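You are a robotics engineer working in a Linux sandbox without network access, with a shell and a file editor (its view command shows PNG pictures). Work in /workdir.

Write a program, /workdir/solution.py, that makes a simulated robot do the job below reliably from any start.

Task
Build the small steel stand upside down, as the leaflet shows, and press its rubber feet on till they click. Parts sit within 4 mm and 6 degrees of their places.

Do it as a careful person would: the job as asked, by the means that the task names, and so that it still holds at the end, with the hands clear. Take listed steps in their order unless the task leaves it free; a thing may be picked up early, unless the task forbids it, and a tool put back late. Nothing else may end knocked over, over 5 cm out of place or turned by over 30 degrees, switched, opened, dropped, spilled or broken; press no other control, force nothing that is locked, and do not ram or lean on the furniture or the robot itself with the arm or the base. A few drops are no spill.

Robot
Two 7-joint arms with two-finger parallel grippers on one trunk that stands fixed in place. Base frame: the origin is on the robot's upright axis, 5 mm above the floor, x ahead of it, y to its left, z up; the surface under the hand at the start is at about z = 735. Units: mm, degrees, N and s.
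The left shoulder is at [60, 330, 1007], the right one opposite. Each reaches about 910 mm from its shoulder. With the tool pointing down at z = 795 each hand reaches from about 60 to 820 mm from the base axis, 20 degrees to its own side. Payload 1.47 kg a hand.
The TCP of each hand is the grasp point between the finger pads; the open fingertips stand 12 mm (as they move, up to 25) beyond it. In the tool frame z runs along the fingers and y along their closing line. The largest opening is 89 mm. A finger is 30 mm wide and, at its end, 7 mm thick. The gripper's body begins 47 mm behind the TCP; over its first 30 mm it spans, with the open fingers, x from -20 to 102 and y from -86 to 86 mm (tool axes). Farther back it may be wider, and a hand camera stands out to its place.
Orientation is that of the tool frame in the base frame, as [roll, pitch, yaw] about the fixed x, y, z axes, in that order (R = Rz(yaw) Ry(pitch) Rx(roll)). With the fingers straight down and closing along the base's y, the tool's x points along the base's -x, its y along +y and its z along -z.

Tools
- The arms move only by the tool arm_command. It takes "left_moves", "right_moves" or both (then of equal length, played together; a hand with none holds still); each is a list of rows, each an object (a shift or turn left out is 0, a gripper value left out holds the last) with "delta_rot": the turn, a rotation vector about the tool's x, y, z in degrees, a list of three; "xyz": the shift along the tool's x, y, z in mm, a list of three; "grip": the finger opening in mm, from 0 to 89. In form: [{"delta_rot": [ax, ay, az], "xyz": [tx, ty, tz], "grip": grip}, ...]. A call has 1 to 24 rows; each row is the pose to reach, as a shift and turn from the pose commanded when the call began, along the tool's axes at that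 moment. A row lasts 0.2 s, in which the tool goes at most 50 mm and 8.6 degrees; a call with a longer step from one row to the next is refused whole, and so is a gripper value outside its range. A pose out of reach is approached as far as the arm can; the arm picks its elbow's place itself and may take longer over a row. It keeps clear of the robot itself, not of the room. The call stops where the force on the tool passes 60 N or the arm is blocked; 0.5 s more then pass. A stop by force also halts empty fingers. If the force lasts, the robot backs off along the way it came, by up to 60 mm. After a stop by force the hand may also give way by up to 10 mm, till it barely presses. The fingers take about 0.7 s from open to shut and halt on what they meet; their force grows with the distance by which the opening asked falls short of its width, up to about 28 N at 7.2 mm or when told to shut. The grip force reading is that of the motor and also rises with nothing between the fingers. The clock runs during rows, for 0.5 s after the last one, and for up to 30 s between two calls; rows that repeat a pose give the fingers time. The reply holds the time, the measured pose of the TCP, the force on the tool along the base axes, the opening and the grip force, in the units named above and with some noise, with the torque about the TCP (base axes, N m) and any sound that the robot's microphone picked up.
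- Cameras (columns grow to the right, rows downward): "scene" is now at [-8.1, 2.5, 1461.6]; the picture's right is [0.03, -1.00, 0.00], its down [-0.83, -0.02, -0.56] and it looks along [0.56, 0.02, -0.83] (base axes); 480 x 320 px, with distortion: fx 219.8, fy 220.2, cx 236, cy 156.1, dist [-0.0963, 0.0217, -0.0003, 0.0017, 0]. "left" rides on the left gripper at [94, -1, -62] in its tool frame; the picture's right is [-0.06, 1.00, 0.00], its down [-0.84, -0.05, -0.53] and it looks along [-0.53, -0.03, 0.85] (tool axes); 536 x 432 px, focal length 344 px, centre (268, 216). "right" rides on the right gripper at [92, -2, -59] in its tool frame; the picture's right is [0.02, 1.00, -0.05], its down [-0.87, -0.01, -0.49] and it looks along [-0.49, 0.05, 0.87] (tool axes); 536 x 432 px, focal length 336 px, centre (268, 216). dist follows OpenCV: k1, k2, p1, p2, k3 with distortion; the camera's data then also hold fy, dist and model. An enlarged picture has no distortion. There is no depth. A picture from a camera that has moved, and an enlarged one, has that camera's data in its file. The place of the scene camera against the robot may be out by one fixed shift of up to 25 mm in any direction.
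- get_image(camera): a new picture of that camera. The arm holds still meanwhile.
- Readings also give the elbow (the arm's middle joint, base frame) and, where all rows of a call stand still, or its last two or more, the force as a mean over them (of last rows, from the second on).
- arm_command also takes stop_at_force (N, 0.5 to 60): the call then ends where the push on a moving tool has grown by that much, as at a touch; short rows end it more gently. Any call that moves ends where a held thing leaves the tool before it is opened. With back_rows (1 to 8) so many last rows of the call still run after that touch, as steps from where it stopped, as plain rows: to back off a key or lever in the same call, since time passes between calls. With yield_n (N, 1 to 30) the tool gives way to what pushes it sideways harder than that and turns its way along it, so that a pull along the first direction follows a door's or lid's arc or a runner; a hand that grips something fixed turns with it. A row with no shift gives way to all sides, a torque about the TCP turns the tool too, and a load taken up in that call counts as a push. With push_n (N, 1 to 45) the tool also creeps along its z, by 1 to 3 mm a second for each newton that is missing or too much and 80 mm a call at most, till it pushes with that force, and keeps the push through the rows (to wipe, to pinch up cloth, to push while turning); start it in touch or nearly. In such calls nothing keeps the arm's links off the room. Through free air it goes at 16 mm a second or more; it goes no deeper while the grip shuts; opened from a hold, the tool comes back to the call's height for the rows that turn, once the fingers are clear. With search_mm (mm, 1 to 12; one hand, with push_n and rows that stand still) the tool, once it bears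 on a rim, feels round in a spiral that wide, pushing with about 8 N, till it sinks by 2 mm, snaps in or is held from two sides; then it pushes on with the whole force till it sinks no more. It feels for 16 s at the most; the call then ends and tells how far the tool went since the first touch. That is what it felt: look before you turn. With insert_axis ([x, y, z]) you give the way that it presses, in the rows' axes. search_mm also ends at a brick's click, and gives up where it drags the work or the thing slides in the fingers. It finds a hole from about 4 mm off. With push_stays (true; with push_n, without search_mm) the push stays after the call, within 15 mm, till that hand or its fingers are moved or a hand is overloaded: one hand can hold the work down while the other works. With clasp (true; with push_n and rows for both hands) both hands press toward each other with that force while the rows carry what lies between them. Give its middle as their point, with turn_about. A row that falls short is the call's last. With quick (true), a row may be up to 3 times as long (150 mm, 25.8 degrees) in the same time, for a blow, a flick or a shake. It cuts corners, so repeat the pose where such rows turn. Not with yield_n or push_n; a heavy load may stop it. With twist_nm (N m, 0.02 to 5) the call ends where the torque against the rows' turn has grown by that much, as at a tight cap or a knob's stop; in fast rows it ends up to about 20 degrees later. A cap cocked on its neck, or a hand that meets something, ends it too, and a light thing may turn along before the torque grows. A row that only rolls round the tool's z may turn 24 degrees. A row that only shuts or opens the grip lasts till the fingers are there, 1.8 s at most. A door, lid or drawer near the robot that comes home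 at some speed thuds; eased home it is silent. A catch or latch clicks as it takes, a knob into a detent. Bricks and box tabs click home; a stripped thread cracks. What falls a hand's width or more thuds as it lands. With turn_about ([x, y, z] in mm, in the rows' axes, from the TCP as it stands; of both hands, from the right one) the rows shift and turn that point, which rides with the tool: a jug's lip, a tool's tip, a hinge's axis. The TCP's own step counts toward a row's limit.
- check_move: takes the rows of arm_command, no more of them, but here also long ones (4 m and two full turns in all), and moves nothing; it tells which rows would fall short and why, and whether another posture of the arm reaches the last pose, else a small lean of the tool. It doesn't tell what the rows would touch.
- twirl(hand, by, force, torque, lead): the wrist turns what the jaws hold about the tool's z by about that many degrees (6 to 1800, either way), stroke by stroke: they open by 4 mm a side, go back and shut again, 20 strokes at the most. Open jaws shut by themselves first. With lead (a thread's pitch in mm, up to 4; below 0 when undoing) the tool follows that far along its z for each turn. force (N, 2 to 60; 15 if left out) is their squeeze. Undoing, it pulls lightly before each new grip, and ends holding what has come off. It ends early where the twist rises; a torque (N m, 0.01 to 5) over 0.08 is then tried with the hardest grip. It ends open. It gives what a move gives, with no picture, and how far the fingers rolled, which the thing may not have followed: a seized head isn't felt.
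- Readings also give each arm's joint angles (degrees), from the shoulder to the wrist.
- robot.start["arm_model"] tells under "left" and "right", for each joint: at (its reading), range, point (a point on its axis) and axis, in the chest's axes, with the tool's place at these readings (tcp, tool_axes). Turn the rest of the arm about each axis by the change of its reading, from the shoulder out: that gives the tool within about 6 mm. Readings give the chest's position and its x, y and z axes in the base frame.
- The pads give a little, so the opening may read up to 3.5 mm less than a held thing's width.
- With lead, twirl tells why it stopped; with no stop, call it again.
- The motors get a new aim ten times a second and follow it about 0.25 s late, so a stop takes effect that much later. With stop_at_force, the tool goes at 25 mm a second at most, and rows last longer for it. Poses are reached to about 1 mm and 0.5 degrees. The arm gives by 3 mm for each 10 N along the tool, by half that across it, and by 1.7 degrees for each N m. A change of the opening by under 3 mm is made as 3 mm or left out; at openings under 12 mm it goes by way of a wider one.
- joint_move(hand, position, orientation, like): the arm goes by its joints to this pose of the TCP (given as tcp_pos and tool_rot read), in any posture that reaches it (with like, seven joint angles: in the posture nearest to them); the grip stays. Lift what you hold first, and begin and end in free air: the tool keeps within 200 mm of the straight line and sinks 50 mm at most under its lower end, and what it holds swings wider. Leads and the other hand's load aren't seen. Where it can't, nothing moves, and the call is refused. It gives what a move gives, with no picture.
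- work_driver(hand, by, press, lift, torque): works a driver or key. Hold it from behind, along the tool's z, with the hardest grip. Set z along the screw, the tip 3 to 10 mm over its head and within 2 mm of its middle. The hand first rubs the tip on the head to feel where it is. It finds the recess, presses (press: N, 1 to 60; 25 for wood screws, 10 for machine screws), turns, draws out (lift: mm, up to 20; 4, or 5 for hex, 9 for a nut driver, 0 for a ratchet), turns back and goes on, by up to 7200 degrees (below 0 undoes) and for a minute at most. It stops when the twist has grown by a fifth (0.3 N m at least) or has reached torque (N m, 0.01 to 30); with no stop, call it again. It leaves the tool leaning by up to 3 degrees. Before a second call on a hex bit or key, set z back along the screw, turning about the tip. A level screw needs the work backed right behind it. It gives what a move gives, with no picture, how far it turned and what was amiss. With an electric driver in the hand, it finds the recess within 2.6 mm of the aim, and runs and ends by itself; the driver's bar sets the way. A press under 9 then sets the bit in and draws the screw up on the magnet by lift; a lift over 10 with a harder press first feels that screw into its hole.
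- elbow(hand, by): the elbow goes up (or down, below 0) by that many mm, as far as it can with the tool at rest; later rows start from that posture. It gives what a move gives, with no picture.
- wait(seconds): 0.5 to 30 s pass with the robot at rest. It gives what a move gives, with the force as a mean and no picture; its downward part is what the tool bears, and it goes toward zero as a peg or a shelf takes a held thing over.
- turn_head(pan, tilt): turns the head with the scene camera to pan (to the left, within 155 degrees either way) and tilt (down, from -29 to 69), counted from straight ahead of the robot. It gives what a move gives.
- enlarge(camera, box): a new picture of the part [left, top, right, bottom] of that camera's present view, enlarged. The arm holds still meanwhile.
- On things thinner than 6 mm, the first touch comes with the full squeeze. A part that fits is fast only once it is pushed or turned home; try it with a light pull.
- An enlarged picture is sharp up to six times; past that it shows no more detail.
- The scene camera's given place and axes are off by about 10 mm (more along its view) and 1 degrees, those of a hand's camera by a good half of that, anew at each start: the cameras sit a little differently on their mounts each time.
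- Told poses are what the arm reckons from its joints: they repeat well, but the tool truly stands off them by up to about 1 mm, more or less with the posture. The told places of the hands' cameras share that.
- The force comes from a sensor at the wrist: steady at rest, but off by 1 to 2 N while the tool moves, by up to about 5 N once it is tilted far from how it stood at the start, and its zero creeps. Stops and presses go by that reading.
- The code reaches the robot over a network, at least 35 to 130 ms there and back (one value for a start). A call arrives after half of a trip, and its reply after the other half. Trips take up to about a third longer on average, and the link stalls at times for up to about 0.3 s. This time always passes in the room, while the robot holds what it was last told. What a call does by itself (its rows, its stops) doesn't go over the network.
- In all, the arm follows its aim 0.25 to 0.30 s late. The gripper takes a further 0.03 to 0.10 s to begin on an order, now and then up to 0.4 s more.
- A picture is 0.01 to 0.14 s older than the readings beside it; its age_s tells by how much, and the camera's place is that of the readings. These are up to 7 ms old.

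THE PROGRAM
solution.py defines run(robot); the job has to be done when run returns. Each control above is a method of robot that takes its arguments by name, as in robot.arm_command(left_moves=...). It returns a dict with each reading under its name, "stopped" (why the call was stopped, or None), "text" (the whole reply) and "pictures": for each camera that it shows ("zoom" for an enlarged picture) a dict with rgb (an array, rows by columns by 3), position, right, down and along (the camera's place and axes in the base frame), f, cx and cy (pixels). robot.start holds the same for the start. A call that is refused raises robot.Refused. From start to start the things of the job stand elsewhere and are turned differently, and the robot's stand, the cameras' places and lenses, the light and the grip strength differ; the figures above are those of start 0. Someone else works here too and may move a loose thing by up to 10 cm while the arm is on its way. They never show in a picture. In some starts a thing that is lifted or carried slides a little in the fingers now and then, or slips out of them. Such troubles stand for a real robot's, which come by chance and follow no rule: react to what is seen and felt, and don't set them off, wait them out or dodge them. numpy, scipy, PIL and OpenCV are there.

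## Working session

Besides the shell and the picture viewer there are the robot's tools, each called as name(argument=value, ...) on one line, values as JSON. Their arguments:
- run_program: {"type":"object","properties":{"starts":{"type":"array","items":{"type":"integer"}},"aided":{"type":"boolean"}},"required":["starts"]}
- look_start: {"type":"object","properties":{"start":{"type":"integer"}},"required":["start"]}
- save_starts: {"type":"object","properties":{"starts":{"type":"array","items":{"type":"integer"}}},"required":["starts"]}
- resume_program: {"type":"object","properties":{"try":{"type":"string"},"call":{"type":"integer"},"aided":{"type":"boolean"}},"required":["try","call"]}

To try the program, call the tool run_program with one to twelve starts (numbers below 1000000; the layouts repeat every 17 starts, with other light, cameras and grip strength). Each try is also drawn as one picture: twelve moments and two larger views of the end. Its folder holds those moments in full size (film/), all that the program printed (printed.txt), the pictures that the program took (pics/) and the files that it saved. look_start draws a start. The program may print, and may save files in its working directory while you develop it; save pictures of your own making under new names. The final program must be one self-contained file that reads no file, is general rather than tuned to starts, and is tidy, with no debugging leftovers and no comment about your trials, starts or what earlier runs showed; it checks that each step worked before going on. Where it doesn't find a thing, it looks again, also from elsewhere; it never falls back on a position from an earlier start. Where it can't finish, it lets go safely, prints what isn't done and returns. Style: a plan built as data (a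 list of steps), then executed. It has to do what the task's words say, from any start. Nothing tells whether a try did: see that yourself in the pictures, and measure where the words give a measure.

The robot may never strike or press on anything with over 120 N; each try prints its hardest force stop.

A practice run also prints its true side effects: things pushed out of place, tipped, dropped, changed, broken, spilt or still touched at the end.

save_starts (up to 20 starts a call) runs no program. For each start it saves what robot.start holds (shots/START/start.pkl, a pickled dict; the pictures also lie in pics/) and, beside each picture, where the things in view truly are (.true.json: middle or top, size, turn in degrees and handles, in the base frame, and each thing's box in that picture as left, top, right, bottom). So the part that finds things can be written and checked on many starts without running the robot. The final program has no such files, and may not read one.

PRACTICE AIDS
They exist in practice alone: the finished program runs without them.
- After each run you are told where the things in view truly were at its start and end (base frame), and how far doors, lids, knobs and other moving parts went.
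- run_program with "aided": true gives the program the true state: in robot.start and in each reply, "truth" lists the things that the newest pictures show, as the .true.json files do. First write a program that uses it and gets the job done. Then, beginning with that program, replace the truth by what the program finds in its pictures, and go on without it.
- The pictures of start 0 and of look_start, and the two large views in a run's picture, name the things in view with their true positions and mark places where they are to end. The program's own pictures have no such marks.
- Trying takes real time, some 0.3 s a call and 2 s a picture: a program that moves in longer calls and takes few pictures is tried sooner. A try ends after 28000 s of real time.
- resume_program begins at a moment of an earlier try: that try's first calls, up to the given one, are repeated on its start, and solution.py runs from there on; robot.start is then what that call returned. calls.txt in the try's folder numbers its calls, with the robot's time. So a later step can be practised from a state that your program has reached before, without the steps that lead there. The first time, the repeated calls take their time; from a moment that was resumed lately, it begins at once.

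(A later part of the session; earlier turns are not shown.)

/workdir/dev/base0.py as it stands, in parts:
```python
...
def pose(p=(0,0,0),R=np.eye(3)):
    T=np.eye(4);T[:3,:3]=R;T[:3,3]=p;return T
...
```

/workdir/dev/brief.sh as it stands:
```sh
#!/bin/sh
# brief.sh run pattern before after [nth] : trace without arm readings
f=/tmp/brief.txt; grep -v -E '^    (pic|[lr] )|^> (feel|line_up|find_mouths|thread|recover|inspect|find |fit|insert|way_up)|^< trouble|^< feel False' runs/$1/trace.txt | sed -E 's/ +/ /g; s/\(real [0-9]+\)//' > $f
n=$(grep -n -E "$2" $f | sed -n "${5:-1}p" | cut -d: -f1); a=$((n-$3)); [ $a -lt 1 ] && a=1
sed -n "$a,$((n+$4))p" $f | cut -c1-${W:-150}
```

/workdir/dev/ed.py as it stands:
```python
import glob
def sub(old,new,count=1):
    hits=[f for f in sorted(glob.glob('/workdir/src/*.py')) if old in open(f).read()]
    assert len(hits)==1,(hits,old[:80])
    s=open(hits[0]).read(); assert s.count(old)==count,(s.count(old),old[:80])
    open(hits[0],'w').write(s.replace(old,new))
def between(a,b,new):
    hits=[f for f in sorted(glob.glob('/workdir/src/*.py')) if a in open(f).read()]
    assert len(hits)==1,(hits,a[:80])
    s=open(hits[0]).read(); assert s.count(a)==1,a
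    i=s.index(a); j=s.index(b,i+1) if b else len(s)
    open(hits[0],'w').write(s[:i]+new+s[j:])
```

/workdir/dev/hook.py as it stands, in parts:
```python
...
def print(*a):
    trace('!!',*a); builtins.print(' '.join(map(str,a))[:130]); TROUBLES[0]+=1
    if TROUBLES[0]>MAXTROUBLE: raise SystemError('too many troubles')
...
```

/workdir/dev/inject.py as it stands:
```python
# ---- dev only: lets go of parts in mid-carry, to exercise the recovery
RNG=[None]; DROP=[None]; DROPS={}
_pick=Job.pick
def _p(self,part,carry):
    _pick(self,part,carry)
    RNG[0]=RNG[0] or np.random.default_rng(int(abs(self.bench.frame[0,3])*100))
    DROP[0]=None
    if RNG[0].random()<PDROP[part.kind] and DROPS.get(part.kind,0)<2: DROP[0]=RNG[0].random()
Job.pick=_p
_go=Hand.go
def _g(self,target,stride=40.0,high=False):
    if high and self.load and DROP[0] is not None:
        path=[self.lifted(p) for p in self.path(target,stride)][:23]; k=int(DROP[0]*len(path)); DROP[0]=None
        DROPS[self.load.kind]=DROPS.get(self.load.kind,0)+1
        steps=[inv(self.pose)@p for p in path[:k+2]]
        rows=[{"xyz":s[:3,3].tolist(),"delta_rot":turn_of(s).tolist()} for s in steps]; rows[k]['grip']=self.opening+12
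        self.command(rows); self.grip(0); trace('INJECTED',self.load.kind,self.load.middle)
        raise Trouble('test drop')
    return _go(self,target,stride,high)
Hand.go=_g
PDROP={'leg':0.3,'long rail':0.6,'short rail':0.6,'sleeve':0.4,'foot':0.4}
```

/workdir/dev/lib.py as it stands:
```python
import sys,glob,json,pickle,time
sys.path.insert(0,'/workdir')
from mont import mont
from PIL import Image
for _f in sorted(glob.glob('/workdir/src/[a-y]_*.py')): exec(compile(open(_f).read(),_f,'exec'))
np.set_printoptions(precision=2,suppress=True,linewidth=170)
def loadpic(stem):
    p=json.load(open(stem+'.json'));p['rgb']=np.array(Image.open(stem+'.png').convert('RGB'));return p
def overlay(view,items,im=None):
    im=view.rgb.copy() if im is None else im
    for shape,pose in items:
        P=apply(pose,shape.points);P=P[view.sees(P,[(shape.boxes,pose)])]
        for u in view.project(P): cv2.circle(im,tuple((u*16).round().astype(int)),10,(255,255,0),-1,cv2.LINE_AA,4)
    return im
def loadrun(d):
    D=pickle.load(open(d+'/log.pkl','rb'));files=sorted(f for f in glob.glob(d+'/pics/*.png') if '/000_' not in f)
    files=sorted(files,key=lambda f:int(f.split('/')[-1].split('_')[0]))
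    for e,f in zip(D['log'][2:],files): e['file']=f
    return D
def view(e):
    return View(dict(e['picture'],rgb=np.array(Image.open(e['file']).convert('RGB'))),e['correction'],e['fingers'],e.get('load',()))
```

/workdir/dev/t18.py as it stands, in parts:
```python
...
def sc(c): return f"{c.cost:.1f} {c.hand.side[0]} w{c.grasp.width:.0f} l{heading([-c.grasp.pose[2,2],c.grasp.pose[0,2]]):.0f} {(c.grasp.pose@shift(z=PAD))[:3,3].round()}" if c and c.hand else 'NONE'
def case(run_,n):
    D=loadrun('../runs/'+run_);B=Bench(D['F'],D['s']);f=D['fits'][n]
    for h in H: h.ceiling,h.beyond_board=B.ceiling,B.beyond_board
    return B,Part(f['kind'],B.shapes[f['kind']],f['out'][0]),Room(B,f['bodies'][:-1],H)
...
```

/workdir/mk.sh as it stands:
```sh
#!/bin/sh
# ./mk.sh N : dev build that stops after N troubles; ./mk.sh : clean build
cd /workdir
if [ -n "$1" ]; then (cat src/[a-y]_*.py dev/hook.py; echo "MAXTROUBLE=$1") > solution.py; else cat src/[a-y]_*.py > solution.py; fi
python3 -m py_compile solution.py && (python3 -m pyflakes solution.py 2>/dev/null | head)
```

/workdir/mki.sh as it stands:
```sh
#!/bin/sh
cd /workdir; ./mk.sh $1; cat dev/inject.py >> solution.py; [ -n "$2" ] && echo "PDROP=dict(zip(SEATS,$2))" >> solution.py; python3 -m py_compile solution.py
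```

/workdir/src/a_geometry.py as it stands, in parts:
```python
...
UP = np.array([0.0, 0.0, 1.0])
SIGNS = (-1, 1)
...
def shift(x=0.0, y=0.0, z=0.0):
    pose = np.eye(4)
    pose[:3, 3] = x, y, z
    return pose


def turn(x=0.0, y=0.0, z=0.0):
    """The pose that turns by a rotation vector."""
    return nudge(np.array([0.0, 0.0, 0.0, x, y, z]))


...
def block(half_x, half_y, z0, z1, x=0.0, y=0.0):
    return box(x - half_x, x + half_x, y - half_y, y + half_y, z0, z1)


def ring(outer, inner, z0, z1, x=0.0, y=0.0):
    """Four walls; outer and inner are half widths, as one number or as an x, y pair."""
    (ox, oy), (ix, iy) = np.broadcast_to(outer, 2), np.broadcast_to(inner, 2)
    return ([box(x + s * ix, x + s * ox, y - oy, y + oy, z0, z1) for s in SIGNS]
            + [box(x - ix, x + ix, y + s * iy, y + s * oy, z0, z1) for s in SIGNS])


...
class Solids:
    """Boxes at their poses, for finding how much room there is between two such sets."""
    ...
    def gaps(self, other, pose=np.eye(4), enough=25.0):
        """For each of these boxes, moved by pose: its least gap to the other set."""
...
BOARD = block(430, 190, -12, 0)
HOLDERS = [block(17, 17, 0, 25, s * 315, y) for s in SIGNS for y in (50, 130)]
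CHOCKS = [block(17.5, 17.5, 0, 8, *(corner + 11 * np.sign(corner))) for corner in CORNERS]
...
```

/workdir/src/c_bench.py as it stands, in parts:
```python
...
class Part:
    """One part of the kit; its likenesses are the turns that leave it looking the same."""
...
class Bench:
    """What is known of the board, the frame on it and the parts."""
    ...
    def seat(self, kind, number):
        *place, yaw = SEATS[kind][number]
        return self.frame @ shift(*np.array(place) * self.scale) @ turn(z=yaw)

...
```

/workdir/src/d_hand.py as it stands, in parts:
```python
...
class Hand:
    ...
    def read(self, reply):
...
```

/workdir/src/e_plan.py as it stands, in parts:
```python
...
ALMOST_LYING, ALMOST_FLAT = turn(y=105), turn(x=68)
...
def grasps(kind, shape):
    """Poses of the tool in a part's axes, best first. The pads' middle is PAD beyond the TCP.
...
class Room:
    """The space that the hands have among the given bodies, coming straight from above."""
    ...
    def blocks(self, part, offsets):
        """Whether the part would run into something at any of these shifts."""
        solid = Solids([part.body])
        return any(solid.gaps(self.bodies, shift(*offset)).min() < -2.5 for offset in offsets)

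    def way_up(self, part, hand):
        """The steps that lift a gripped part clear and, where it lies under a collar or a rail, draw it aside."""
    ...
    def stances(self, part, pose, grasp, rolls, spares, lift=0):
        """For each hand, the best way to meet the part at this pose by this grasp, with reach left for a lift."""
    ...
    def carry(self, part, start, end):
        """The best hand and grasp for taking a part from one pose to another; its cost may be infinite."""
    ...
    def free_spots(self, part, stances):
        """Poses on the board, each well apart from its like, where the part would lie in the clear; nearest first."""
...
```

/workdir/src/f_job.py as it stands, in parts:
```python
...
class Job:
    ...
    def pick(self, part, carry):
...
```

run_program(starts=[68,70,72,73])

```text
start 68: the program ran to its end; ended at 325 s after 217 calls; force stops 0; side effects: none; picture: runs/025_start68/film.png
truly, at the start (base frame, mm): stand leg middle [477.0, 269.0, 832.0], turned 97.0 degrees; square sleeve middle [608.0, 44.0, 768.0], turned 169.0 degrees; stand leg middle [549.0, -357.0, 832.0], turned 97.0 degrees; square sleeve middle [636.0, -199.0, 768.0], turned -162.0 degrees; stand leg middle [628.0, -348.0, 832.0], turned 97.0 degrees; square sleeve middle [360.0, -294.0, 768.0], turned 81.0 degrees; stand leg middle [556.0, 278.0, 832.0], turned 97.0 degrees; square sleeve middle [265.0, 249.0, 768.0], turned 13.0 degrees; long rail middle [428.0, 129.0, 754.0], turned 14.0 degrees; long rail middle [440.0, 191.0, 754.0], turned -165.0 degrees; short rail middle [499.0, -239.0, 754.0], turned 27.0 degrees; short rail middle [308.0, -135.0, 754.0], turned -79.0 degrees; rubber foot middle [431.0, 309.0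, 757.0], turned 108.0 degrees; rubber foot middle [335.0, -396.0, 757.0], turned 42.0 degrees; rubber foot middle [601.0, -401.0, 757.0], turned 131.0 degrees; rubber foot middle [367.0, 278.0, 757.0], turned -152.0 degrees
truly, at the end (base frame, mm): stand leg middle [477.0, 269.0, 832.0], turned 97.0 degrees; square sleeve middle [608.0, 44.0, 768.0], turned 169.0 degrees; stand leg middle [549.0, -357.0, 832.0], turned 97.0 degrees; square sleeve middle [636.0, -199.0, 768.0], turned -162.0 degrees; stand leg middle [628.0, -348.0, 832.0], turned 97.0 degrees; square sleeve middle [360.0, -294.0, 768.0], turned 81.0 degrees; stand leg middle [556.0, 278.0, 832.0], turned 97.0 degrees; square sleeve middle [265.0, 249.0, 768.0], turned 13.0 degrees; long rail middle [428.0, 129.0, 754.0], turned 14.0 degrees; long rail middle [440.0, 191.0, 754.0], turned -165.0 degrees; short rail middle [499.0, -239.0, 754.0], turned 27.0 degrees; short rail middle [308.0, -135.0, 754.0], turned -79.0 degrees; rubber foot middle [431.0, 309.0, 757.0], turned 108.0 degrees; rubber foot middle [335.0, -396.0, 757.0], turned 42.0 degrees; rubber foot middle [601.0, -401.0, 757.0], turned 131.0 degrees; rubber foot middle [367.0, 278.0, 757.0], turned -152.0 degrees
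fit leg 1: there is no way to grasp the leg
fit leg 1: there is no way to grasp the leg
fit leg 1: there is no way to grasp the leg
fit leg 1: there is no way to grasp the leg
fit leg 1: there is no way to grasp the leg
fit leg 1: there is no way to grasp the leg
fit leg 1: there is no way to grasp the leg
fit leg 1: there is no way to grasp the leg
fit leg 1: there is no way to grasp the leg
fit leg 1: there is no way to grasp the leg
fit leg 1: there is no way to grasp the leg
fit leg 1: there is no way to grasp the leg
Not done: fit leg 1; fit leg 2; fit leg 3; fit leg 4; fit long rail 1; fit long rail 2; fit short rail 1; fit short rail 2; fit sl

start 70: the program ran to its end; ended at 410 s after 243 calls; force stops 0; side effects: none; picture: runs/025_start70/film.png
truly, at the start (base frame, mm): stand leg middle [555.0, 227.0, 836.0], turned 178.0 degrees; square sleeve middle [619.0, -21.0, 774.0], turned -146.0 degrees; stand leg middle [526.0, -375.0, 836.0], turned 87.0 degrees; square sleeve middle [350.0, -261.0, 774.0], turned 19.0 degrees; stand leg middle [602.0, -379.0, 836.0], turned 87.0 degrees; square sleeve middle [647.0, -327.0, 774.0], turned 82.0 degrees; stand leg middle [632.0, 223.0, 836.0], turned 87.0 degrees; square sleeve middle [680.0, 240.0, 774.0], turned -155.0 degrees; long rail middle [511.0, 97.0, 761.0], turned -174.0 degrees; long rail middle [512.0, 175.0, 761.0], turned 177.0 degrees; short rail middle [649.0, -260.0, 761.0], turned 34.0 degrees; short rail middle [368.0, -332.0, 761.0], turned -154.0 degrees; rubber foot middle [602.0, 290.0, 764.0], turned 110.0 degrees; rubber foot middle [643.0, -446.0, 764.0], turned -170.0 degrees; rubber foot middle [447.0, 257.0, 764.0], turned 87.0 degrees; stand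 frame middle [493.0, -71.0, 773.0], turned -93.0 degrees
truly, at the end (base frame, mm): stand leg middle [555.0, 227.0, 836.0], turned 178.0 degrees; square sleeve middle [628.0, -20.0, 774.0], turned -142.0 degrees; stand leg middle [526.0, -375.0, 836.0], turned 87.0 degrees; square sleeve middle [350.0, -261.0, 774.0], turned 19.0 degrees; stand leg middle [602.0, -379.0, 836.0], turned 87.0 degrees; square sleeve middle [647.0, -327.0, 774.0], turned 82.0 degrees; stand leg middle [632.0, 223.0, 836.0], turned 87.0 degrees; square sleeve middle [680.0, 240.0, 774.0], turned -155.0 degrees; long rail middle [511.0, 97.0, 761.0], turned -174.0 degrees; long rail middle [512.0, 175.0, 761.0], turned 177.0 degrees; short rail middle [649.0, -260.0, 761.0], turned 34.0 degrees; short rail middle [368.0, -332.0, 761.0], turned -154.0 degrees; rubber foot middle [602.0, 290.0, 764.0], turned 110.0 degrees; rubber foot middle [643.0, -446.0, 764.0], turned -170.0 degrees; rubber foot middle [296.0, -455.0, 764.0], turned -42.0 degrees; rubber foot middle [447.0, 257.0, 764.0], turned 87.0 degrees
make room for the stand: the sleeve slipped out of the fingers
fit leg 1: there is no way to grasp the leg
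fit leg 1: there is no way to grasp the leg
fit leg 1: there is no way to grasp the leg
fit leg 1: there is no way to grasp the leg
fit leg 1: there is no way to grasp the leg
fit leg 1: there is no way to grasp the leg
fit leg 1: there is no way to grasp the leg
fit leg 1: there is no way to grasp the leg
fit leg 1: there is no way to grasp the leg
fit leg 1: there is no way to grasp the leg
fit leg 1: there is no way to grasp the leg
fit leg 1: there is no way to grasp the leg
Not done: fit leg 1; fit leg 2; fit leg 3; fit leg 4; fit long rail 1; fit long rail 2; fit short rail 1; fit short rail 2; fit sl

start 72: the program ran to its end; ended at 436 s after 257 calls; force stops 0; side effects: none; picture: runs/025_start72/film.png
truly, at the start (base frame, mm): stand leg middle [542.0, 296.0, 828.0], turned 98.0 degrees; square sleeve middle [534.0, 335.0, 764.0], turned 7.0 degrees; stand leg middle [610.0, -328.0, 828.0], turned 96.0 degrees; square sleeve middle [398.0, -34.0, 764.0], turned -153.0 degrees; stand leg middle [689.0, -320.0, 828.0], turned 96.0 degrees; square sleeve middle [719.0, -122.0, 764.0], turned -10.0 degrees; stand leg middle [621.0, 304.0, 828.0], turned -88.0 degrees; square sleeve middle [379.0, 411.0, 752.0], turned 85.0 degrees; long rail middle [522.0, 157.0, 751.0], turned 175.0 degrees; long rail middle [507.0, 237.0, 751.0], turned -170.0 degrees; short rail middle [534.0, -189.0, 751.0], turned -176.0 degrees; short rail middle [554.0, -281.0, 751.0], turned -2.0 degrees; rubber foot middle [330.0, 239.0, 754.0], turned 110.0 degrees; rubber foot middle [696.0, -379.0, 754.0], turned -141.0 degrees; rubber foot middle [388.0, -127.0, 754.0], turned -142.0 degrees; rubber foot middle [529.0, 392.0, 754.0], turned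 133.0 degrees
truly, at the end (base frame, mm): stand leg middle [542.0, 296.0, 828.0], turned 98.0 degrees; square sleeve middle [534.0, 335.0, 764.0], turned 7.0 degrees; stand leg middle [610.0, -328.0, 828.0], turned 96.0 degrees; square sleeve middle [398.0, -34.0, 764.0], turned -153.0 degrees; stand leg middle [689.0, -320.0, 828.0], turned 96.0 degrees; square sleeve middle [719.0, -122.0, 764.0], turned -10.0 degrees; stand leg middle [621.0, 304.0, 828.0], turned -88.0 degrees; square sleeve middle [379.0, 411.0, 752.0], turned 85.0 degrees; long rail middle [522.0, 157.0, 751.0], turned 175.0 degrees; long rail middle [507.0, 237.0, 751.0], turned -170.0 degrees; short rail middle [534.0, -189.0, 751.0], turned -176.0 degrees; short rail middle [554.0, -281.0, 751.0], turned -2.0 degrees; rubber foot middle [330.0, 239.0, 754.0], turned 110.0 degrees; rubber foot middle [696.0, -379.0, 754.0], turned -141.0 degrees; rubber foot middle [388.0, -127.0, 754.0], turned -142.0 degrees; rubber foot middle [529.0, 392.0, 754.0], turned 133.0 degrees
fit leg 1: there is no way to grasp the leg
fit leg 1: there is no way to grasp the leg
fit leg 1: there is no way to grasp the leg
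fit leg 1: there is no way to grasp the leg
fit leg 1: there is no way to grasp the leg
fit leg 1: there is no way to grasp the leg
fit leg 1: there is no way to grasp the leg
fit leg 1: there is no way to grasp the leg
fit leg 1: there is no way to grasp the leg
fit leg 1: there is no way to grasp the leg
fit leg 1: there is no way to grasp the leg
fit leg 1: there is no way to grasp the leg
Not done: fit leg 1; fit leg 2; fit leg 3; fit leg 4; fit long rail 1; fit long rail 2; fit short rail 1; fit short rail 2; fit sl

start 73: the program ran to its end; ended at 446 s after 245 calls; force stops 0; side effects: none; picture: runs/025_start73/film.png
truly, at the start (base frame, mm): stand leg middle [643.0, 202.0, 832.0], turned 84.0 degrees; square sleeve middle [771.0, 253.0, 768.0], turned 112.0 degrees; stand leg middle [573.0, -420.0, 832.0], turned 84.0 degrees; square sleeve middle [713.0, -411.0, 768.0], turned 110.0 degrees; stand leg middle [652.0, -429.0, 832.0], turned 88.0 degrees; square sleeve middle [411.0, -322.0, 768.0], turned 135.0 degrees; stand leg middle [722.0, 193.0, 832.0], turned 84.0 degrees; square sleeve middle [717.0, 272.0, 768.0], turned 16.0 degrees; long rail middle [582.0, 63.0, 755.0], turned 175.0 degrees; long rail middle [582.0, 153.0, 755.0], turned 174.0 degrees; short rail middle [557.0, -295.0, 755.0], turned 156.0 degrees; short rail middle [704.0, -178.0, 755.0], turned -99.0 degrees; rubber foot middle [598.0, 287.0, 758.0], turned -37.0 degrees; rubber foot middle [436.0, -488.0, 758.0], turned 17.0 degrees; rubber foot middle [417.0, -418.0, 758.0], turned -42.0 degrees; rubber foot middle [531.0, 296.0, 758.0], turned 88.0 degrees
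truly, at the end (base frame, mm): stand leg middle [643.0, 202.0, 832.0], turned 84.0 degrees; square sleeve middle [771.0, 253.0, 768.0], turned 112.0 degrees; stand leg middle [573.0, -420.0, 832.0], turned 84.0 degrees; square sleeve middle [713.0, -411.0, 768.0], turned 110.0 degrees; stand leg middle [652.0, -429.0, 832.0], turned 88.0 degrees; square sleeve middle [411.0, -322.0, 768.0], turned 135.0 degrees; stand leg middle [722.0, 193.0, 832.0], turned 84.0 degrees; square sleeve middle [717.0, 272.0, 768.0], turned 16.0 degrees; long rail middle [582.0, 63.0, 755.0], turned 175.0 degrees; long rail middle [582.0, 153.0, 755.0], turned 174.0 degrees; short rail middle [557.0, -295.0, 755.0], turned 156.0 degrees; short rail middle [704.0, -178.0, 755.0], turned -99.0 degrees; rubber foot middle [598.0, 287.0, 758.0], turned -37.0 degrees; rubber foot middle [436.0, -488.0, 758.0], turned 17.0 degrees; rubber foot middle [417.0, -418.0, 758.0], turned -42.0 degrees; rubber foot middle [531.0, 296.0, 758.0], turned 88.0 degrees
fit leg 1: there is no way to grasp the leg
fit leg 1: there is no way to grasp the leg
fit leg 1: there is no way to grasp the leg
fit leg 1: there is no way to grasp the leg
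fit leg 1: there is no way to grasp the leg
fit leg 1: there is no way to grasp the leg
fit leg 1: there is no way to grasp the leg
fit leg 1: there is no way to grasp the leg
fit leg 1: there is no way to grasp the leg
fit leg 1: there is no way to grasp the leg
fit leg 1: there is no way to grasp the leg
fit leg 1: there is no way to grasp the leg
Not done: fit leg 1; fit leg 2; fit leg 3; fit leg 4; fit long rail 1; fit long rail 2; fit short rail 1; fit short rail 2; fit sl
```

```bash
cd /workdir && python3 - <<'E'
exec(open('dev/ed.py').read())
sub('''HOLDERS = [block(17, 17, 0, 25, s * 315, y) for s in SIGNS for y in (50, 130)]''','''HOLDERS = [wall for s in SIGNS for y in (50, 130) for wall in ring(17, 12.5, 0, 25, s * 315, y)]''')
E
cat > dev/t19.py <<'E'
from t18 import *
def case2(run_,n,D):
    B=Bench(D['F'],D['s']);f=D['fits'][n]
    for h in H: h.ceiling,h.beyond_board=B.ceiling,B.beyond_board
    return B,Part(f['kind'],B.shapes[f['kind']],f['out'][0]),Room(B,B.fixtures+f['bodies'][3:-1],H)
for run_ in sorted(glob.glob('../runs/023*')+glob.glob('../runs/019*')):
    D=pickle.load(open(run_+'/log.pkl','rb'));out=[]
    for n,f in enumerate(D['fits']):
        if f.get('tag')=='pick' and f['out'][1]>0.4:
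            B,p,R=case2(run_,n,D);s=Solids([p.body]);g=min(s.gaps(R.bodies,shift(z=z)).min() for z in (8,16,24,32));g2=s.gaps(R.things,shift(z=35)).min()
            if g<1 or g2<3: out.append(f"{p.kind} {g:.1f} {g2:.1f}")
    print(run_[8:],out)
B,p,R=case('024_start72',93)
p.pose=B.frame@shift(230,-50,16)@turn(z=70)@turn(x=90)@shift(*-p.shape.middle)
G=[g for g in grasps(p.kind,p.shape) if 10<g.width<15];print(len(G))
sp=R.free_spots(p,[ALMOST_FLAT]);print(len(sp),R.blocks(p,np.outer((8,16,24,32),UP)))
for g in G[:2]: print([s.cost for s in R.stances(p,p.pose,g,(0,),(20,13,8)).values()],[s.cost for s in R.stances(p,sp[0],g,(0,),(14,8)).values()])
E
cd dev && python3 t19.py
```

```text
019_start40 ['leg -0.5 7.0', 'leg -1.4 -1.4', 'leg -0.7 6.6', 'leg 0.7 10.3', 'leg 0.3 10.4', 'long rail -0.1 -0.1', 'long rail 0.1 0.1', 'long rail -0.8 -0.7']
019_start43 ['leg -1.1 11.9', 'leg -0.9 12.1', 'leg -0.1 11.6', 'leg -0.2 11.7']
019_start45 ['leg -3.3 11.2', 'leg -1.9 11.3', 'leg -1.5 10.8', 'leg -2.4 10.6', 'sleeve 0.1 14.5', 'foot -0.2 12.4']
019_start46 ['leg -0.1 11.5', 'leg -0.1 11.6', 'leg 0.6 12.6']
019_start58 ['leg 0.2 13.0', 'leg 0.4 13.1']
019_start59 ['leg 0.6 11.3', 'leg 0.1 11.4', 'foot 0.8 13.0']
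023_start57 []
023_start60 []
023_start62 ['leg 0.4 11.1', 'leg 0.8 10.9']
023_start64 ['leg 0.7 10.9', 'leg 0.1 10.3', 'leg -0.2 10.3', 'foot 0.2 22.4']
38
10 True
[inf, np.float64(0.09734449794984425)] [inf, np.float64(0.013404132265959065)]
[inf, inf] [inf, np.float64(0.9731532318476367)]
```

```bash
cd /workdir && python3 - <<'E'
exec(open('dev/ed.py').read())
sub('''        return any(solid.gaps(self.bodies, shift(*offset)).min() < -2.5 for offset in offsets)
''','''        least = min(solid.gaps(self.bodies).min(), 0) - 2.5
        return any(solid.gaps(self.bodies, shift(*offset)).min() < least for offset in offsets)
''')
E
sed -i 's/shift(230,-50,16)/shift(-230,-60,16)/' dev/t18.py; cd dev; python3 t18.py | grep side; cat > t20.py <<'E'
from t18 import *
D=loadrun('../runs/025_start72');n=[i for i,f in enumerate(D['fits']) if f.get('kind')=='leg'][-1];f=D['fits'][n]
B,p,R=case('025_start72',n);R=Room(B,B.fixtures+f['bodies'][3:-1],H);c=R.carry(p,p.pose,B.seat('leg',0));print(sc(c))
c.hand.pose=p.pose@c.pick.likeness@c.pick.tool;c.hand.opening=20;print(R.way_up(p,c.hand))
E
python3 t20.py; cd ..; ./mki.sh 22
```

```text
side 2.230498285161095 2.2 l w14 l-90 [ 0. 13.  7.] 5.253368884708586 5.886805772781372
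side 2.096854461438338 2.1 l w14 l-90 [  0. -13.   7.] 5.017460578819893 5.9272990226745605
0.3 r w20 l15 [  0.   0. 147.]
[array([ 0.,  0., 35.])]
```

run_program(starts=[68,70,72,73])

```text
start 68: the program ran to its end; ended at 1888 s after 1282 calls; force stops 0; side effects: st long1 was dropped, not set down; st short0 was dropped, not set down; picture: runs/026_start68/film.png
truly, at the start (base frame, mm): stand leg middle [476.0, 253.0, 827.0], turned 97.0 degrees; square sleeve middle [620.0, 58.0, 766.0], turned 97.0 degrees; stand leg middle [544.0, -341.0, 827.0], turned 97.0 degrees; square sleeve middle [636.0, -199.0, 766.0], turned -162.0 degrees; stand leg middle [620.0, -332.0, 827.0], turned 97.0 degrees; square sleeve middle [360.0, -294.0, 766.0], turned 81.0 degrees; stand leg middle [551.0, 261.0, 827.0], turned 97.0 degrees; square sleeve middle [267.0, 248.0, 766.0], turned -166.0 degrees; long rail middle [429.0, 119.0, 753.0], turned 14.0 degrees; long rail middle [441.0, 178.0, 753.0], turned -165.0 degrees; short rail middle [504.0, -247.0, 753.0], turned 32.0 degrees; short rail middle [301.0, -140.0, 753.0], turned -84.0 degrees; rubber foot middle [431.0, 309.0, 756.0], turned 108.0 degrees; rubber foot middle [335.0, -396.0, 756.0], turned 90.0 degrees; rubber foot middle [599.0, -381.0, 756.0], turned -70.0 degrees; rubber foot middle [367.0, 278.0, 756.0], turned -152.0 degrees
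truly, at the end (base frame, mm): stand leg middle [373.0, 47.0, 830.0], turned 7.0 degrees; square sleeve middle [527.0, 65.0, 877.0], turned 97.0 degrees; stand leg middle [398.0, -164.0, 830.0], turned 96.0 degrees; square sleeve middle [553.0, -146.0, 877.0], turned -83.0 degrees; stand leg middle [552.0, -146.0, 830.0], turned 97.0 degrees; square sleeve middle [398.0, -163.0, 877.0], turned 96.0 degrees; stand leg middle [527.0, 66.0, 830.0], turned 97.0 degrees; square sleeve middle [373.0, 47.0, 877.0], turned -173.0 degrees; long rail middle [385.0, -58.0, 858.0], turned 97.0 degrees; long rail middle [539.0, -40.0, 858.0], turned 97.0 degrees; short rail middle [475.0, -155.0, 861.0], turned 7.0 degrees; short rail middle [449.0, 57.0, 861.0], turned 7.0 degrees; rubber foot middle [527.0, 66.0, 907.0], turned 97.0 degrees; rubber foot middle [398.0, -164.0, 907.0], turned -173.0 degrees; rubber foot middle [552.0, -146.0, 907.0], turned 7.0 degrees; rubber foot middle [373.0, 47.0, 907.0], turned -173.0 degrees
fit long rail 1: test drop
fit long rail 2: test drop
fit short rail 1: test drop
fit short rail 1: test drop
fit sleeve 1: test drop
fit sleeve 4: test drop
fit foot 1: test drop
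fit foot 1: test drop
fit foot 4: the foot slipped out of the fingers
The stand is built and its feet are pressed on.

start 70: the program ran to its end; ended at 2139 s after 1369 calls; force stops 0; side effects: st short1 was dropped, not set down; st sleeve3 was dropped, not set down; st leg3 was dropped, not set down; st leg0 was dropped, not set down; picture: runs/026_start70/film.png
truly, at the start (base frame, mm): stand leg middle [555.0, 227.0, 836.0], turned 178.0 degrees; square sleeve middle [619.0, -21.0, 774.0], turned -146.0 degrees; stand leg middle [526.0, -375.0, 836.0], turned 87.0 degrees; square sleeve middle [350.0, -261.0, 774.0], turned 19.0 degrees; stand leg middle [602.0, -379.0, 836.0], turned 87.0 degrees; square sleeve middle [647.0, -327.0, 774.0], turned 82.0 degrees; stand leg middle [632.0, 223.0, 836.0], turned 87.0 degrees; square sleeve middle [680.0, 240.0, 774.0], turned -155.0 degrees; long rail middle [511.0, 97.0, 761.0], turned -174.0 degrees; long rail middle [512.0, 175.0, 761.0], turned 177.0 degrees; short rail middle [649.0, -260.0, 761.0], turned 34.0 degrees; short rail middle [368.0, -332.0, 761.0], turned -154.0 degrees; rubber foot middle [602.0, 290.0, 764.0], turned 110.0 degrees; rubber foot middle [643.0, -446.0, 764.0], turned -170.0 degrees; rubber foot middle [447.0, 257.0, 764.0], turned 87.0 degrees; stand frame middle [493.0, -71.0, 773.0], turned -93.0 degrees
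truly, at the end (base frame, mm): stand leg middle [419.0, 40.0, 838.0], turned 87.0 degrees; square sleeve middle [576.0, 32.0, 886.0], turned 178.0 degrees; stand leg middle [409.0, -174.0, 838.0], turned 87.0 degrees; square sleeve middle [409.0, -174.0, 886.0], turned 177.0 degrees; square sleeve middle [566.0, -181.0, 886.0], turned 87.0 degrees; stand leg middle [575.0, 32.0, 838.0], turned 88.0 degrees; square sleeve middle [419.0, 40.0, 886.0], turned 177.0 degrees; long rail middle [571.0, -74.0, 867.0], turned 87.0 degrees; long rail middle [414.0, -67.0, 867.0], turned 87.0 degrees; short rail middle [498.0, 36.0, 870.0], turned -3.0 degrees; short rail middle [487.0, -178.0, 870.0], turned 177.0 degrees; rubber foot middle [575.0, 32.0, 916.0], turned 88.0 degrees; rubber foot middle [566.0, -182.0, 916.0], turned -93.0 degrees; rubber foot middle [409.0, -174.0, 916.0], turned -3.0 degrees; rubber foot middle [419.0, 40.0, 916.0], turned -93.0 degrees
make room for the stand: the sleeve slipped out of the fingers
fit leg 1: test drop
fit leg 2: test drop
solution.py:1841: UserWarning: Gimbal lock detected. Setting third angle to zero since it is not possible to uniquely determine all angles.
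  return _go(self,target,stride,high)
fit long rail 1: the long rail slipped out of the fingers
fit short rail 2: test drop
fit short rail 2: test drop
fit sleeve 3: the sleeve slipped out of the fingers
fit sleeve 3: test drop
fit foot 2: test drop
fit foot 2: test drop
The stand is built and its feet are pressed on.

start 72: the program ran to its end; ended at 1358 s after 690 calls; force stops 0; side effects: none; picture: runs/026_start72/film.png
truly, at the start (base frame, mm): stand leg middle [542.0, 296.0, 828.0], turned 98.0 degrees; square sleeve middle [534.0, 335.0, 764.0], turned 7.0 degrees; stand leg middle [610.0, -328.0, 828.0], turned 96.0 degrees; square sleeve middle [398.0, -34.0, 764.0], turned -153.0 degrees; stand leg middle [689.0, -320.0, 828.0], turned 96.0 degrees; square sleeve middle [719.0, -122.0, 764.0], turned -10.0 degrees; stand leg middle [621.0, 304.0, 828.0], turned -88.0 degrees; square sleeve middle [379.0, 411.0, 752.0], turned 85.0 degrees; long rail middle [522.0, 157.0, 751.0], turned 175.0 degrees; long rail middle [507.0, 237.0, 751.0], turned -170.0 degrees; short rail middle [534.0, -189.0, 751.0], turned -176.0 degrees; short rail middle [554.0, -281.0, 751.0], turned -2.0 degrees; rubber foot middle [330.0, 239.0, 754.0], turned 110.0 degrees; rubber foot middle [696.0, -379.0, 754.0], turned -141.0 degrees; rubber foot middle [388.0, -127.0, 754.0], turned -142.0 degrees; rubber foot middle [529.0, 392.0, 754.0], turned 133.0 degrees
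truly, at the end (base frame, mm): stand leg middle [433.0, 80.0, 831.0], turned 6.0 degrees; square sleeve middle [534.0, 335.0, 764.0], turned 7.0 degrees; stand leg middle [457.0, -142.0, 831.0], turned 96.0 degrees; square sleeve middle [398.0, -34.0, 764.0], turned -153.0 degrees; stand leg middle [619.0, -124.0, 831.0], turned 96.0 degrees; square sleeve middle [719.0, -122.0, 764.0], turned -10.0 degrees; stand leg middle [595.0, 98.0, 831.0], turned -174.0 degrees; square sleeve middle [379.0, 411.0, 752.0], turned 85.0 degrees; long rail middle [608.0, -13.0, 861.0], turned 96.0 degrees; long rail middle [445.0, -31.0, 861.0], turned 96.0 degrees; short rail middle [534.0, -189.0, 751.0], turned -176.0 degrees; short rail middle [539.0, -133.0, 864.0], turned 6.0 degrees; rubber foot middle [330.0, 239.0, 754.0], turned 110.0 degrees; rubber foot middle [696.0, -379.0, 754.0], turned -141.0 degrees; rubber foot middle [388.0, -127.0, 754.0], turned -142.0 degrees; rubber foot middle [529.0, 392.0, 754.0], turned 133.0 degrees
fit leg 1: test drop
fit leg 1: test drop
fit long rail 1: test drop
fit long rail 1: test drop
fit short rail 2: there is no way to grasp the short rail
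fit short rail 2: there is no way to grasp the short rail
fit short rail 2: there is no way to grasp the short rail
fit short rail 2: there is no way to grasp the short rail
fit short rail 2: there is no way to grasp the short rail
fit short rail 2: there is no way to grasp the short rail
fit short rail 2: there is no way to grasp the short rail
fit short rail 2: there is no way to grasp the short rail
fit short rail 2: there is no way to grasp the short rail
fit short rail 2: there is no way to grasp the short rail
fit short rail 2: there is no way to grasp the short rail
fit short rail 2: there is no way to grasp the short rail
Not done: fit short rail 2; fit sleeve 1; fit sleeve 2; fit sleeve 3; fit sleeve 4; fit foot 1; fit foot 2; fit foot 3; fit foot 4

start 73: the program ran to its end; ended at 2749 s after 1783 calls; force stops 0; side effects: none; picture: runs/026_start73/film.png
truly, at the start (base frame, mm): stand leg middle [643.0, 202.0, 832.0], turned 84.0 degrees; square sleeve middle [771.0, 253.0, 768.0], turned 112.0 degrees; stand leg middle [573.0, -420.0, 832.0], turned 84.0 degrees; square sleeve middle [713.0, -411.0, 768.0], turned 110.0 degrees; stand leg middle [652.0, -429.0, 832.0], turned 88.0 degrees; square sleeve middle [411.0, -322.0, 768.0], turned 135.0 degrees; stand leg middle [722.0, 193.0, 832.0], turned 84.0 degrees; square sleeve middle [717.0, 272.0, 768.0], turned 16.0 degrees; long rail middle [582.0, 63.0, 755.0], turned 175.0 degrees; long rail middle [582.0, 153.0, 755.0], turned 174.0 degrees; short rail middle [557.0, -295.0, 755.0], turned 156.0 degrees; short rail middle [704.0, -178.0, 755.0], turned -99.0 degrees; rubber foot middle [598.0, 287.0, 758.0], turned -37.0 degrees; rubber foot middle [436.0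, -488.0, 758.0], turned 17.0 degrees; rubber foot middle [417.0, -418.0, 758.0], turned -42.0 degrees; rubber foot middle [531.0, 296.0, 758.0], turned 88.0 degrees
truly, at the end (base frame, mm): stand leg middle [490.0, 16.0, 835.0], turned -6.0 degrees; square sleeve middle [771.0, 253.0, 768.0], turned 112.0 degrees; stand leg middle [466.0, -205.0, 835.0], turned 84.0 degrees; square sleeve middle [713.0, -411.0, 768.0], turned 110.0 degrees; stand leg middle [702.0, -218.0, 768.0], turned -2.0 degrees; square sleeve middle [411.0, -322.0, 768.0], turned 135.0 degrees; stand leg middle [652.0, -2.0, 835.0], turned 84.0 degrees; square sleeve middle [717.0, 272.0, 768.0], turned 16.0 degrees; long rail middle [582.0, 63.0, 755.0], turned 175.0 degrees; long rail middle [582.0, 153.0, 755.0], turned 174.0 degrees; short rail middle [557.0, -295.0, 755.0], turned 156.0 degrees; short rail middle [705.0, -177.0, 755.0], turned -98.0 degrees; rubber foot middle [598.0, 287.0, 758.0], turned -37.0 degrees; rubber foot middle [436.0, -488.0, 758.0], turned 17.0 degrees; rubber foot middle [417.0, -418.0, 758.0], turned -42.0 degrees; rubber foot middle [531.0, 296.0, 758.0], turned 88.0 degrees
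fit leg 2: test drop
fit leg 4: no loose leg is to be found
fit leg 4: no loose leg is to be found
fit leg 4: no loose leg is to be found
fit leg 4: no loose leg is to be found
fit leg 4: no loose leg is to be found
fit leg 4: no loose leg is to be found
fit leg 4: no loose leg is to be found
fit leg 4: no loose leg is to be found
fit leg 4: no loose leg is to be found
fit leg 4: no loose leg is to be found
fit leg 4: no loose leg is to be found
fit leg 4: no loose leg is to be found
Not done: fit leg 4; fit long rail 1; fit long rail 2; fit short rail 1; fit short rail 2; fit sleeve 1; fit sleeve 2; fit sleeve
```

```bash
cd /workdir && W=150 dev/brief.sh 026_start72 "make_room" 6 6 1;  W=150 dev/brief.sh 026_start72 "no way to" 22 1 1 | grep -v -E '< find_mouths|line_up|thread|find_mouths'; grep -A1 "^> find (" runs/026_start73/trace.txt | grep -v '^--' | paste - - | sed -E 's/\(real [0-9]+\)//; s/ +/ /g' | sed -n 6,24p | cut -c1-70
```

```text
< find_frame [525.9 -22. 744.6] z[0. 0. 1.] yaw -83.7 s 0.9929 [ 0.39 -1.7 16.19][ 0.13 -0.32 -0.13] [-0.67 -3.19 -0.63][ 0.03 0.23 -0.07]
< find leg plain_fits [ 689. -320. 828.]t0 [ 610. -328. 828.]t0 [621. 304. 828.]t0 [541. 295. 829.]t0
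< find long rail plain_fits [521. 156. 751.]t0 [506. 236. 751.]t0
< find short rail plain_fits [ 554. -282. 751.]t0 [ 534. -190. 751.]t0
< find foot plain_fits [ 696. -379. 753.]t0 [528. 391. 752.]t1 [329. 237. 754.]t0 [ 387. -128. 753.]t0
< find sleeve plain_fits [378. 409. 752.]t0 [398. -35. 765.]t0 [532. 334. 764.]t0 [ 719. -122. 764.]t0
> make_room 
 FIT 11 inspect leg sup 0.86 d [0.15 0.01 0.69] [ 0.04 -0.08 0.27] pics [32, 33, 34]
< inspect [ 609.69 -328.26 829.08] [ 609.7 -328.3 744.7] z[-0. 0. 1.] yaw 6.3
> pick leg cost 0.0 right w20 lean 0 [ 0. 0. 160.] open 40/34 
 FIT 12 pick leg sup 0.91 d [ 0.11 0.07 -0.24] [ 0. 0. -0.04] pics [35]
< way_up [array([ 0., 0., 35.])]
INJECTED leg [ 479.08 -168.15 1045.45]
< insert long rail 0 off [ 0.6 -0.28 -0.43] tilt 0.1
 FIT 72 inspect short rail sup 0.91 d [ 0.18 0.35 -0.28] [ 0.04 -0.17 -0.08] pics [145, 146, 147]
< inspect [ 554.63 -281.35 750.87] [ 554.6 -281.4 744. ] z[0. 0. 1.] yaw -1.6
> pick short rail cost 0.0 right w32 lean 0 [10. 0. 27.] open 52/46 
 FIT 73 pick short rail sup 0.91 d [ 0.16 0.06 -0.31] [ 0. -0. -0.01] pics [152]
< way_up [array([ 0., 0., 35.])]
 FIT 76 insert short rail sup 0.87 d [-0.33 0.19 0.38] [ 0.09 -0.07 -0.07] pics [153, 154]
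 FIT 80 insert short rail sup 0.55 d [ 0.84 -0.7 -0.61] [ 0.1 -0.2 -0.18] pics [156]
< insert short rail 1 off [ 0.84 -0.7 -0.61] tilt 0.2
 FIT 81 inspect short rail sup 0.87 d [ 0.13 0.2 -0.09] [ 0.19 -0.2 -0.12] pics [158, 159, 160]
< inspect [ 533.67 -189.46 750.96] [ 533.7 -189.5 744.1] z[ 0. -0. 1.] yaw 4.0
> free 
!! fit short rail 2: there is no way to grasp the short rail
 FIT 82 inspect short rail sup 0.89 d [0.18 0.09 0. ] [ 0.13 0.02 -0.02] pics [162, 163, 164]
> find ('leg', 19) 	< find leg plain_fits [721. 193. 832.]t0 [642. 202
> find ('leg', 20) 	< find leg odd_fits [721. 193. 832.]t0 [642. 202. 
> find ('leg', 21) 	< find leg high_fits [721. 193. 832.]t0 [642. 202.
> find ('leg', 22) 	< find leg plain_fits [721. 193. 832.]t0 [642. 202
> find ('leg', 23) 	< find leg odd_fits [721. 193. 832.]t0 [642. 202. 
> find ('leg', 24) 	< find leg high_fits [721. 193. 832.]t0 [642. 202.
> find ('leg', 25) 	< find leg plain_fits [721. 193. 832.]t0 [642. 202
> find ('leg', 26) 	< find leg odd_fits [721. 193. 832.]t0 [642. 202. 
> find ('leg', 27) 	< find leg high_fits [721. 193. 832.]t0 [642. 202.
> find ('leg', 28) 	< find leg plain_fits [721. 193. 832.]t0 [642. 202
> find ('leg', 29) 	< find leg odd_fits [721. 193. 832.]t0 [642. 202. 
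> find ('leg', 30) 	< find leg high_fits [721. 193. 832.]t0 [642. 202.
> find ('leg', 37) 	< find leg plain_fits [721. 193. 832.]t0
> find ('leg', 38) 	< find leg odd_fits [721. 193. 832.]t0
> find ('leg', 39) 	< find leg high_fits [721. 193. 832.]t0
> find ('leg', 40) 	< find leg plain_fits [721. 193. 832.]t0
> find ('leg', 41) 	< find leg odd_fits [721. 193. 832.]t0
> find ('leg', 42) 	< find leg high_fits [721. 193. 832.]t0
> find ('leg', 43) 	< find leg plain_fits [721. 193. 832.]t0
```

```bash
cd /workdir && python3 dev/findshow.py 026_start73,19,702,-218,768 026_start73,22,702,-218,768 026_start73,25,702,-218,768
```

```text
0 merit 0.35 at [ 691. -297.  747.] yaw -36 up 1 d 80
0 merit 0.28 at [ 699. -222.  747.] yaw -87 up 0 d 5 | sup 0.46 col 0.75 err 7 0.8s | sup 0.71 col 0.78 err 2 5.6s
1 merit 0.27 at [ 701. -286.  747.] yaw -90 up 0 d 68
2 merit 0.27 at [ 701. -313.  747.] yaw -90 up 0 d 95
3 merit 0.27 at [ 701. -262.  747.] yaw -90 up 0 d 44
```

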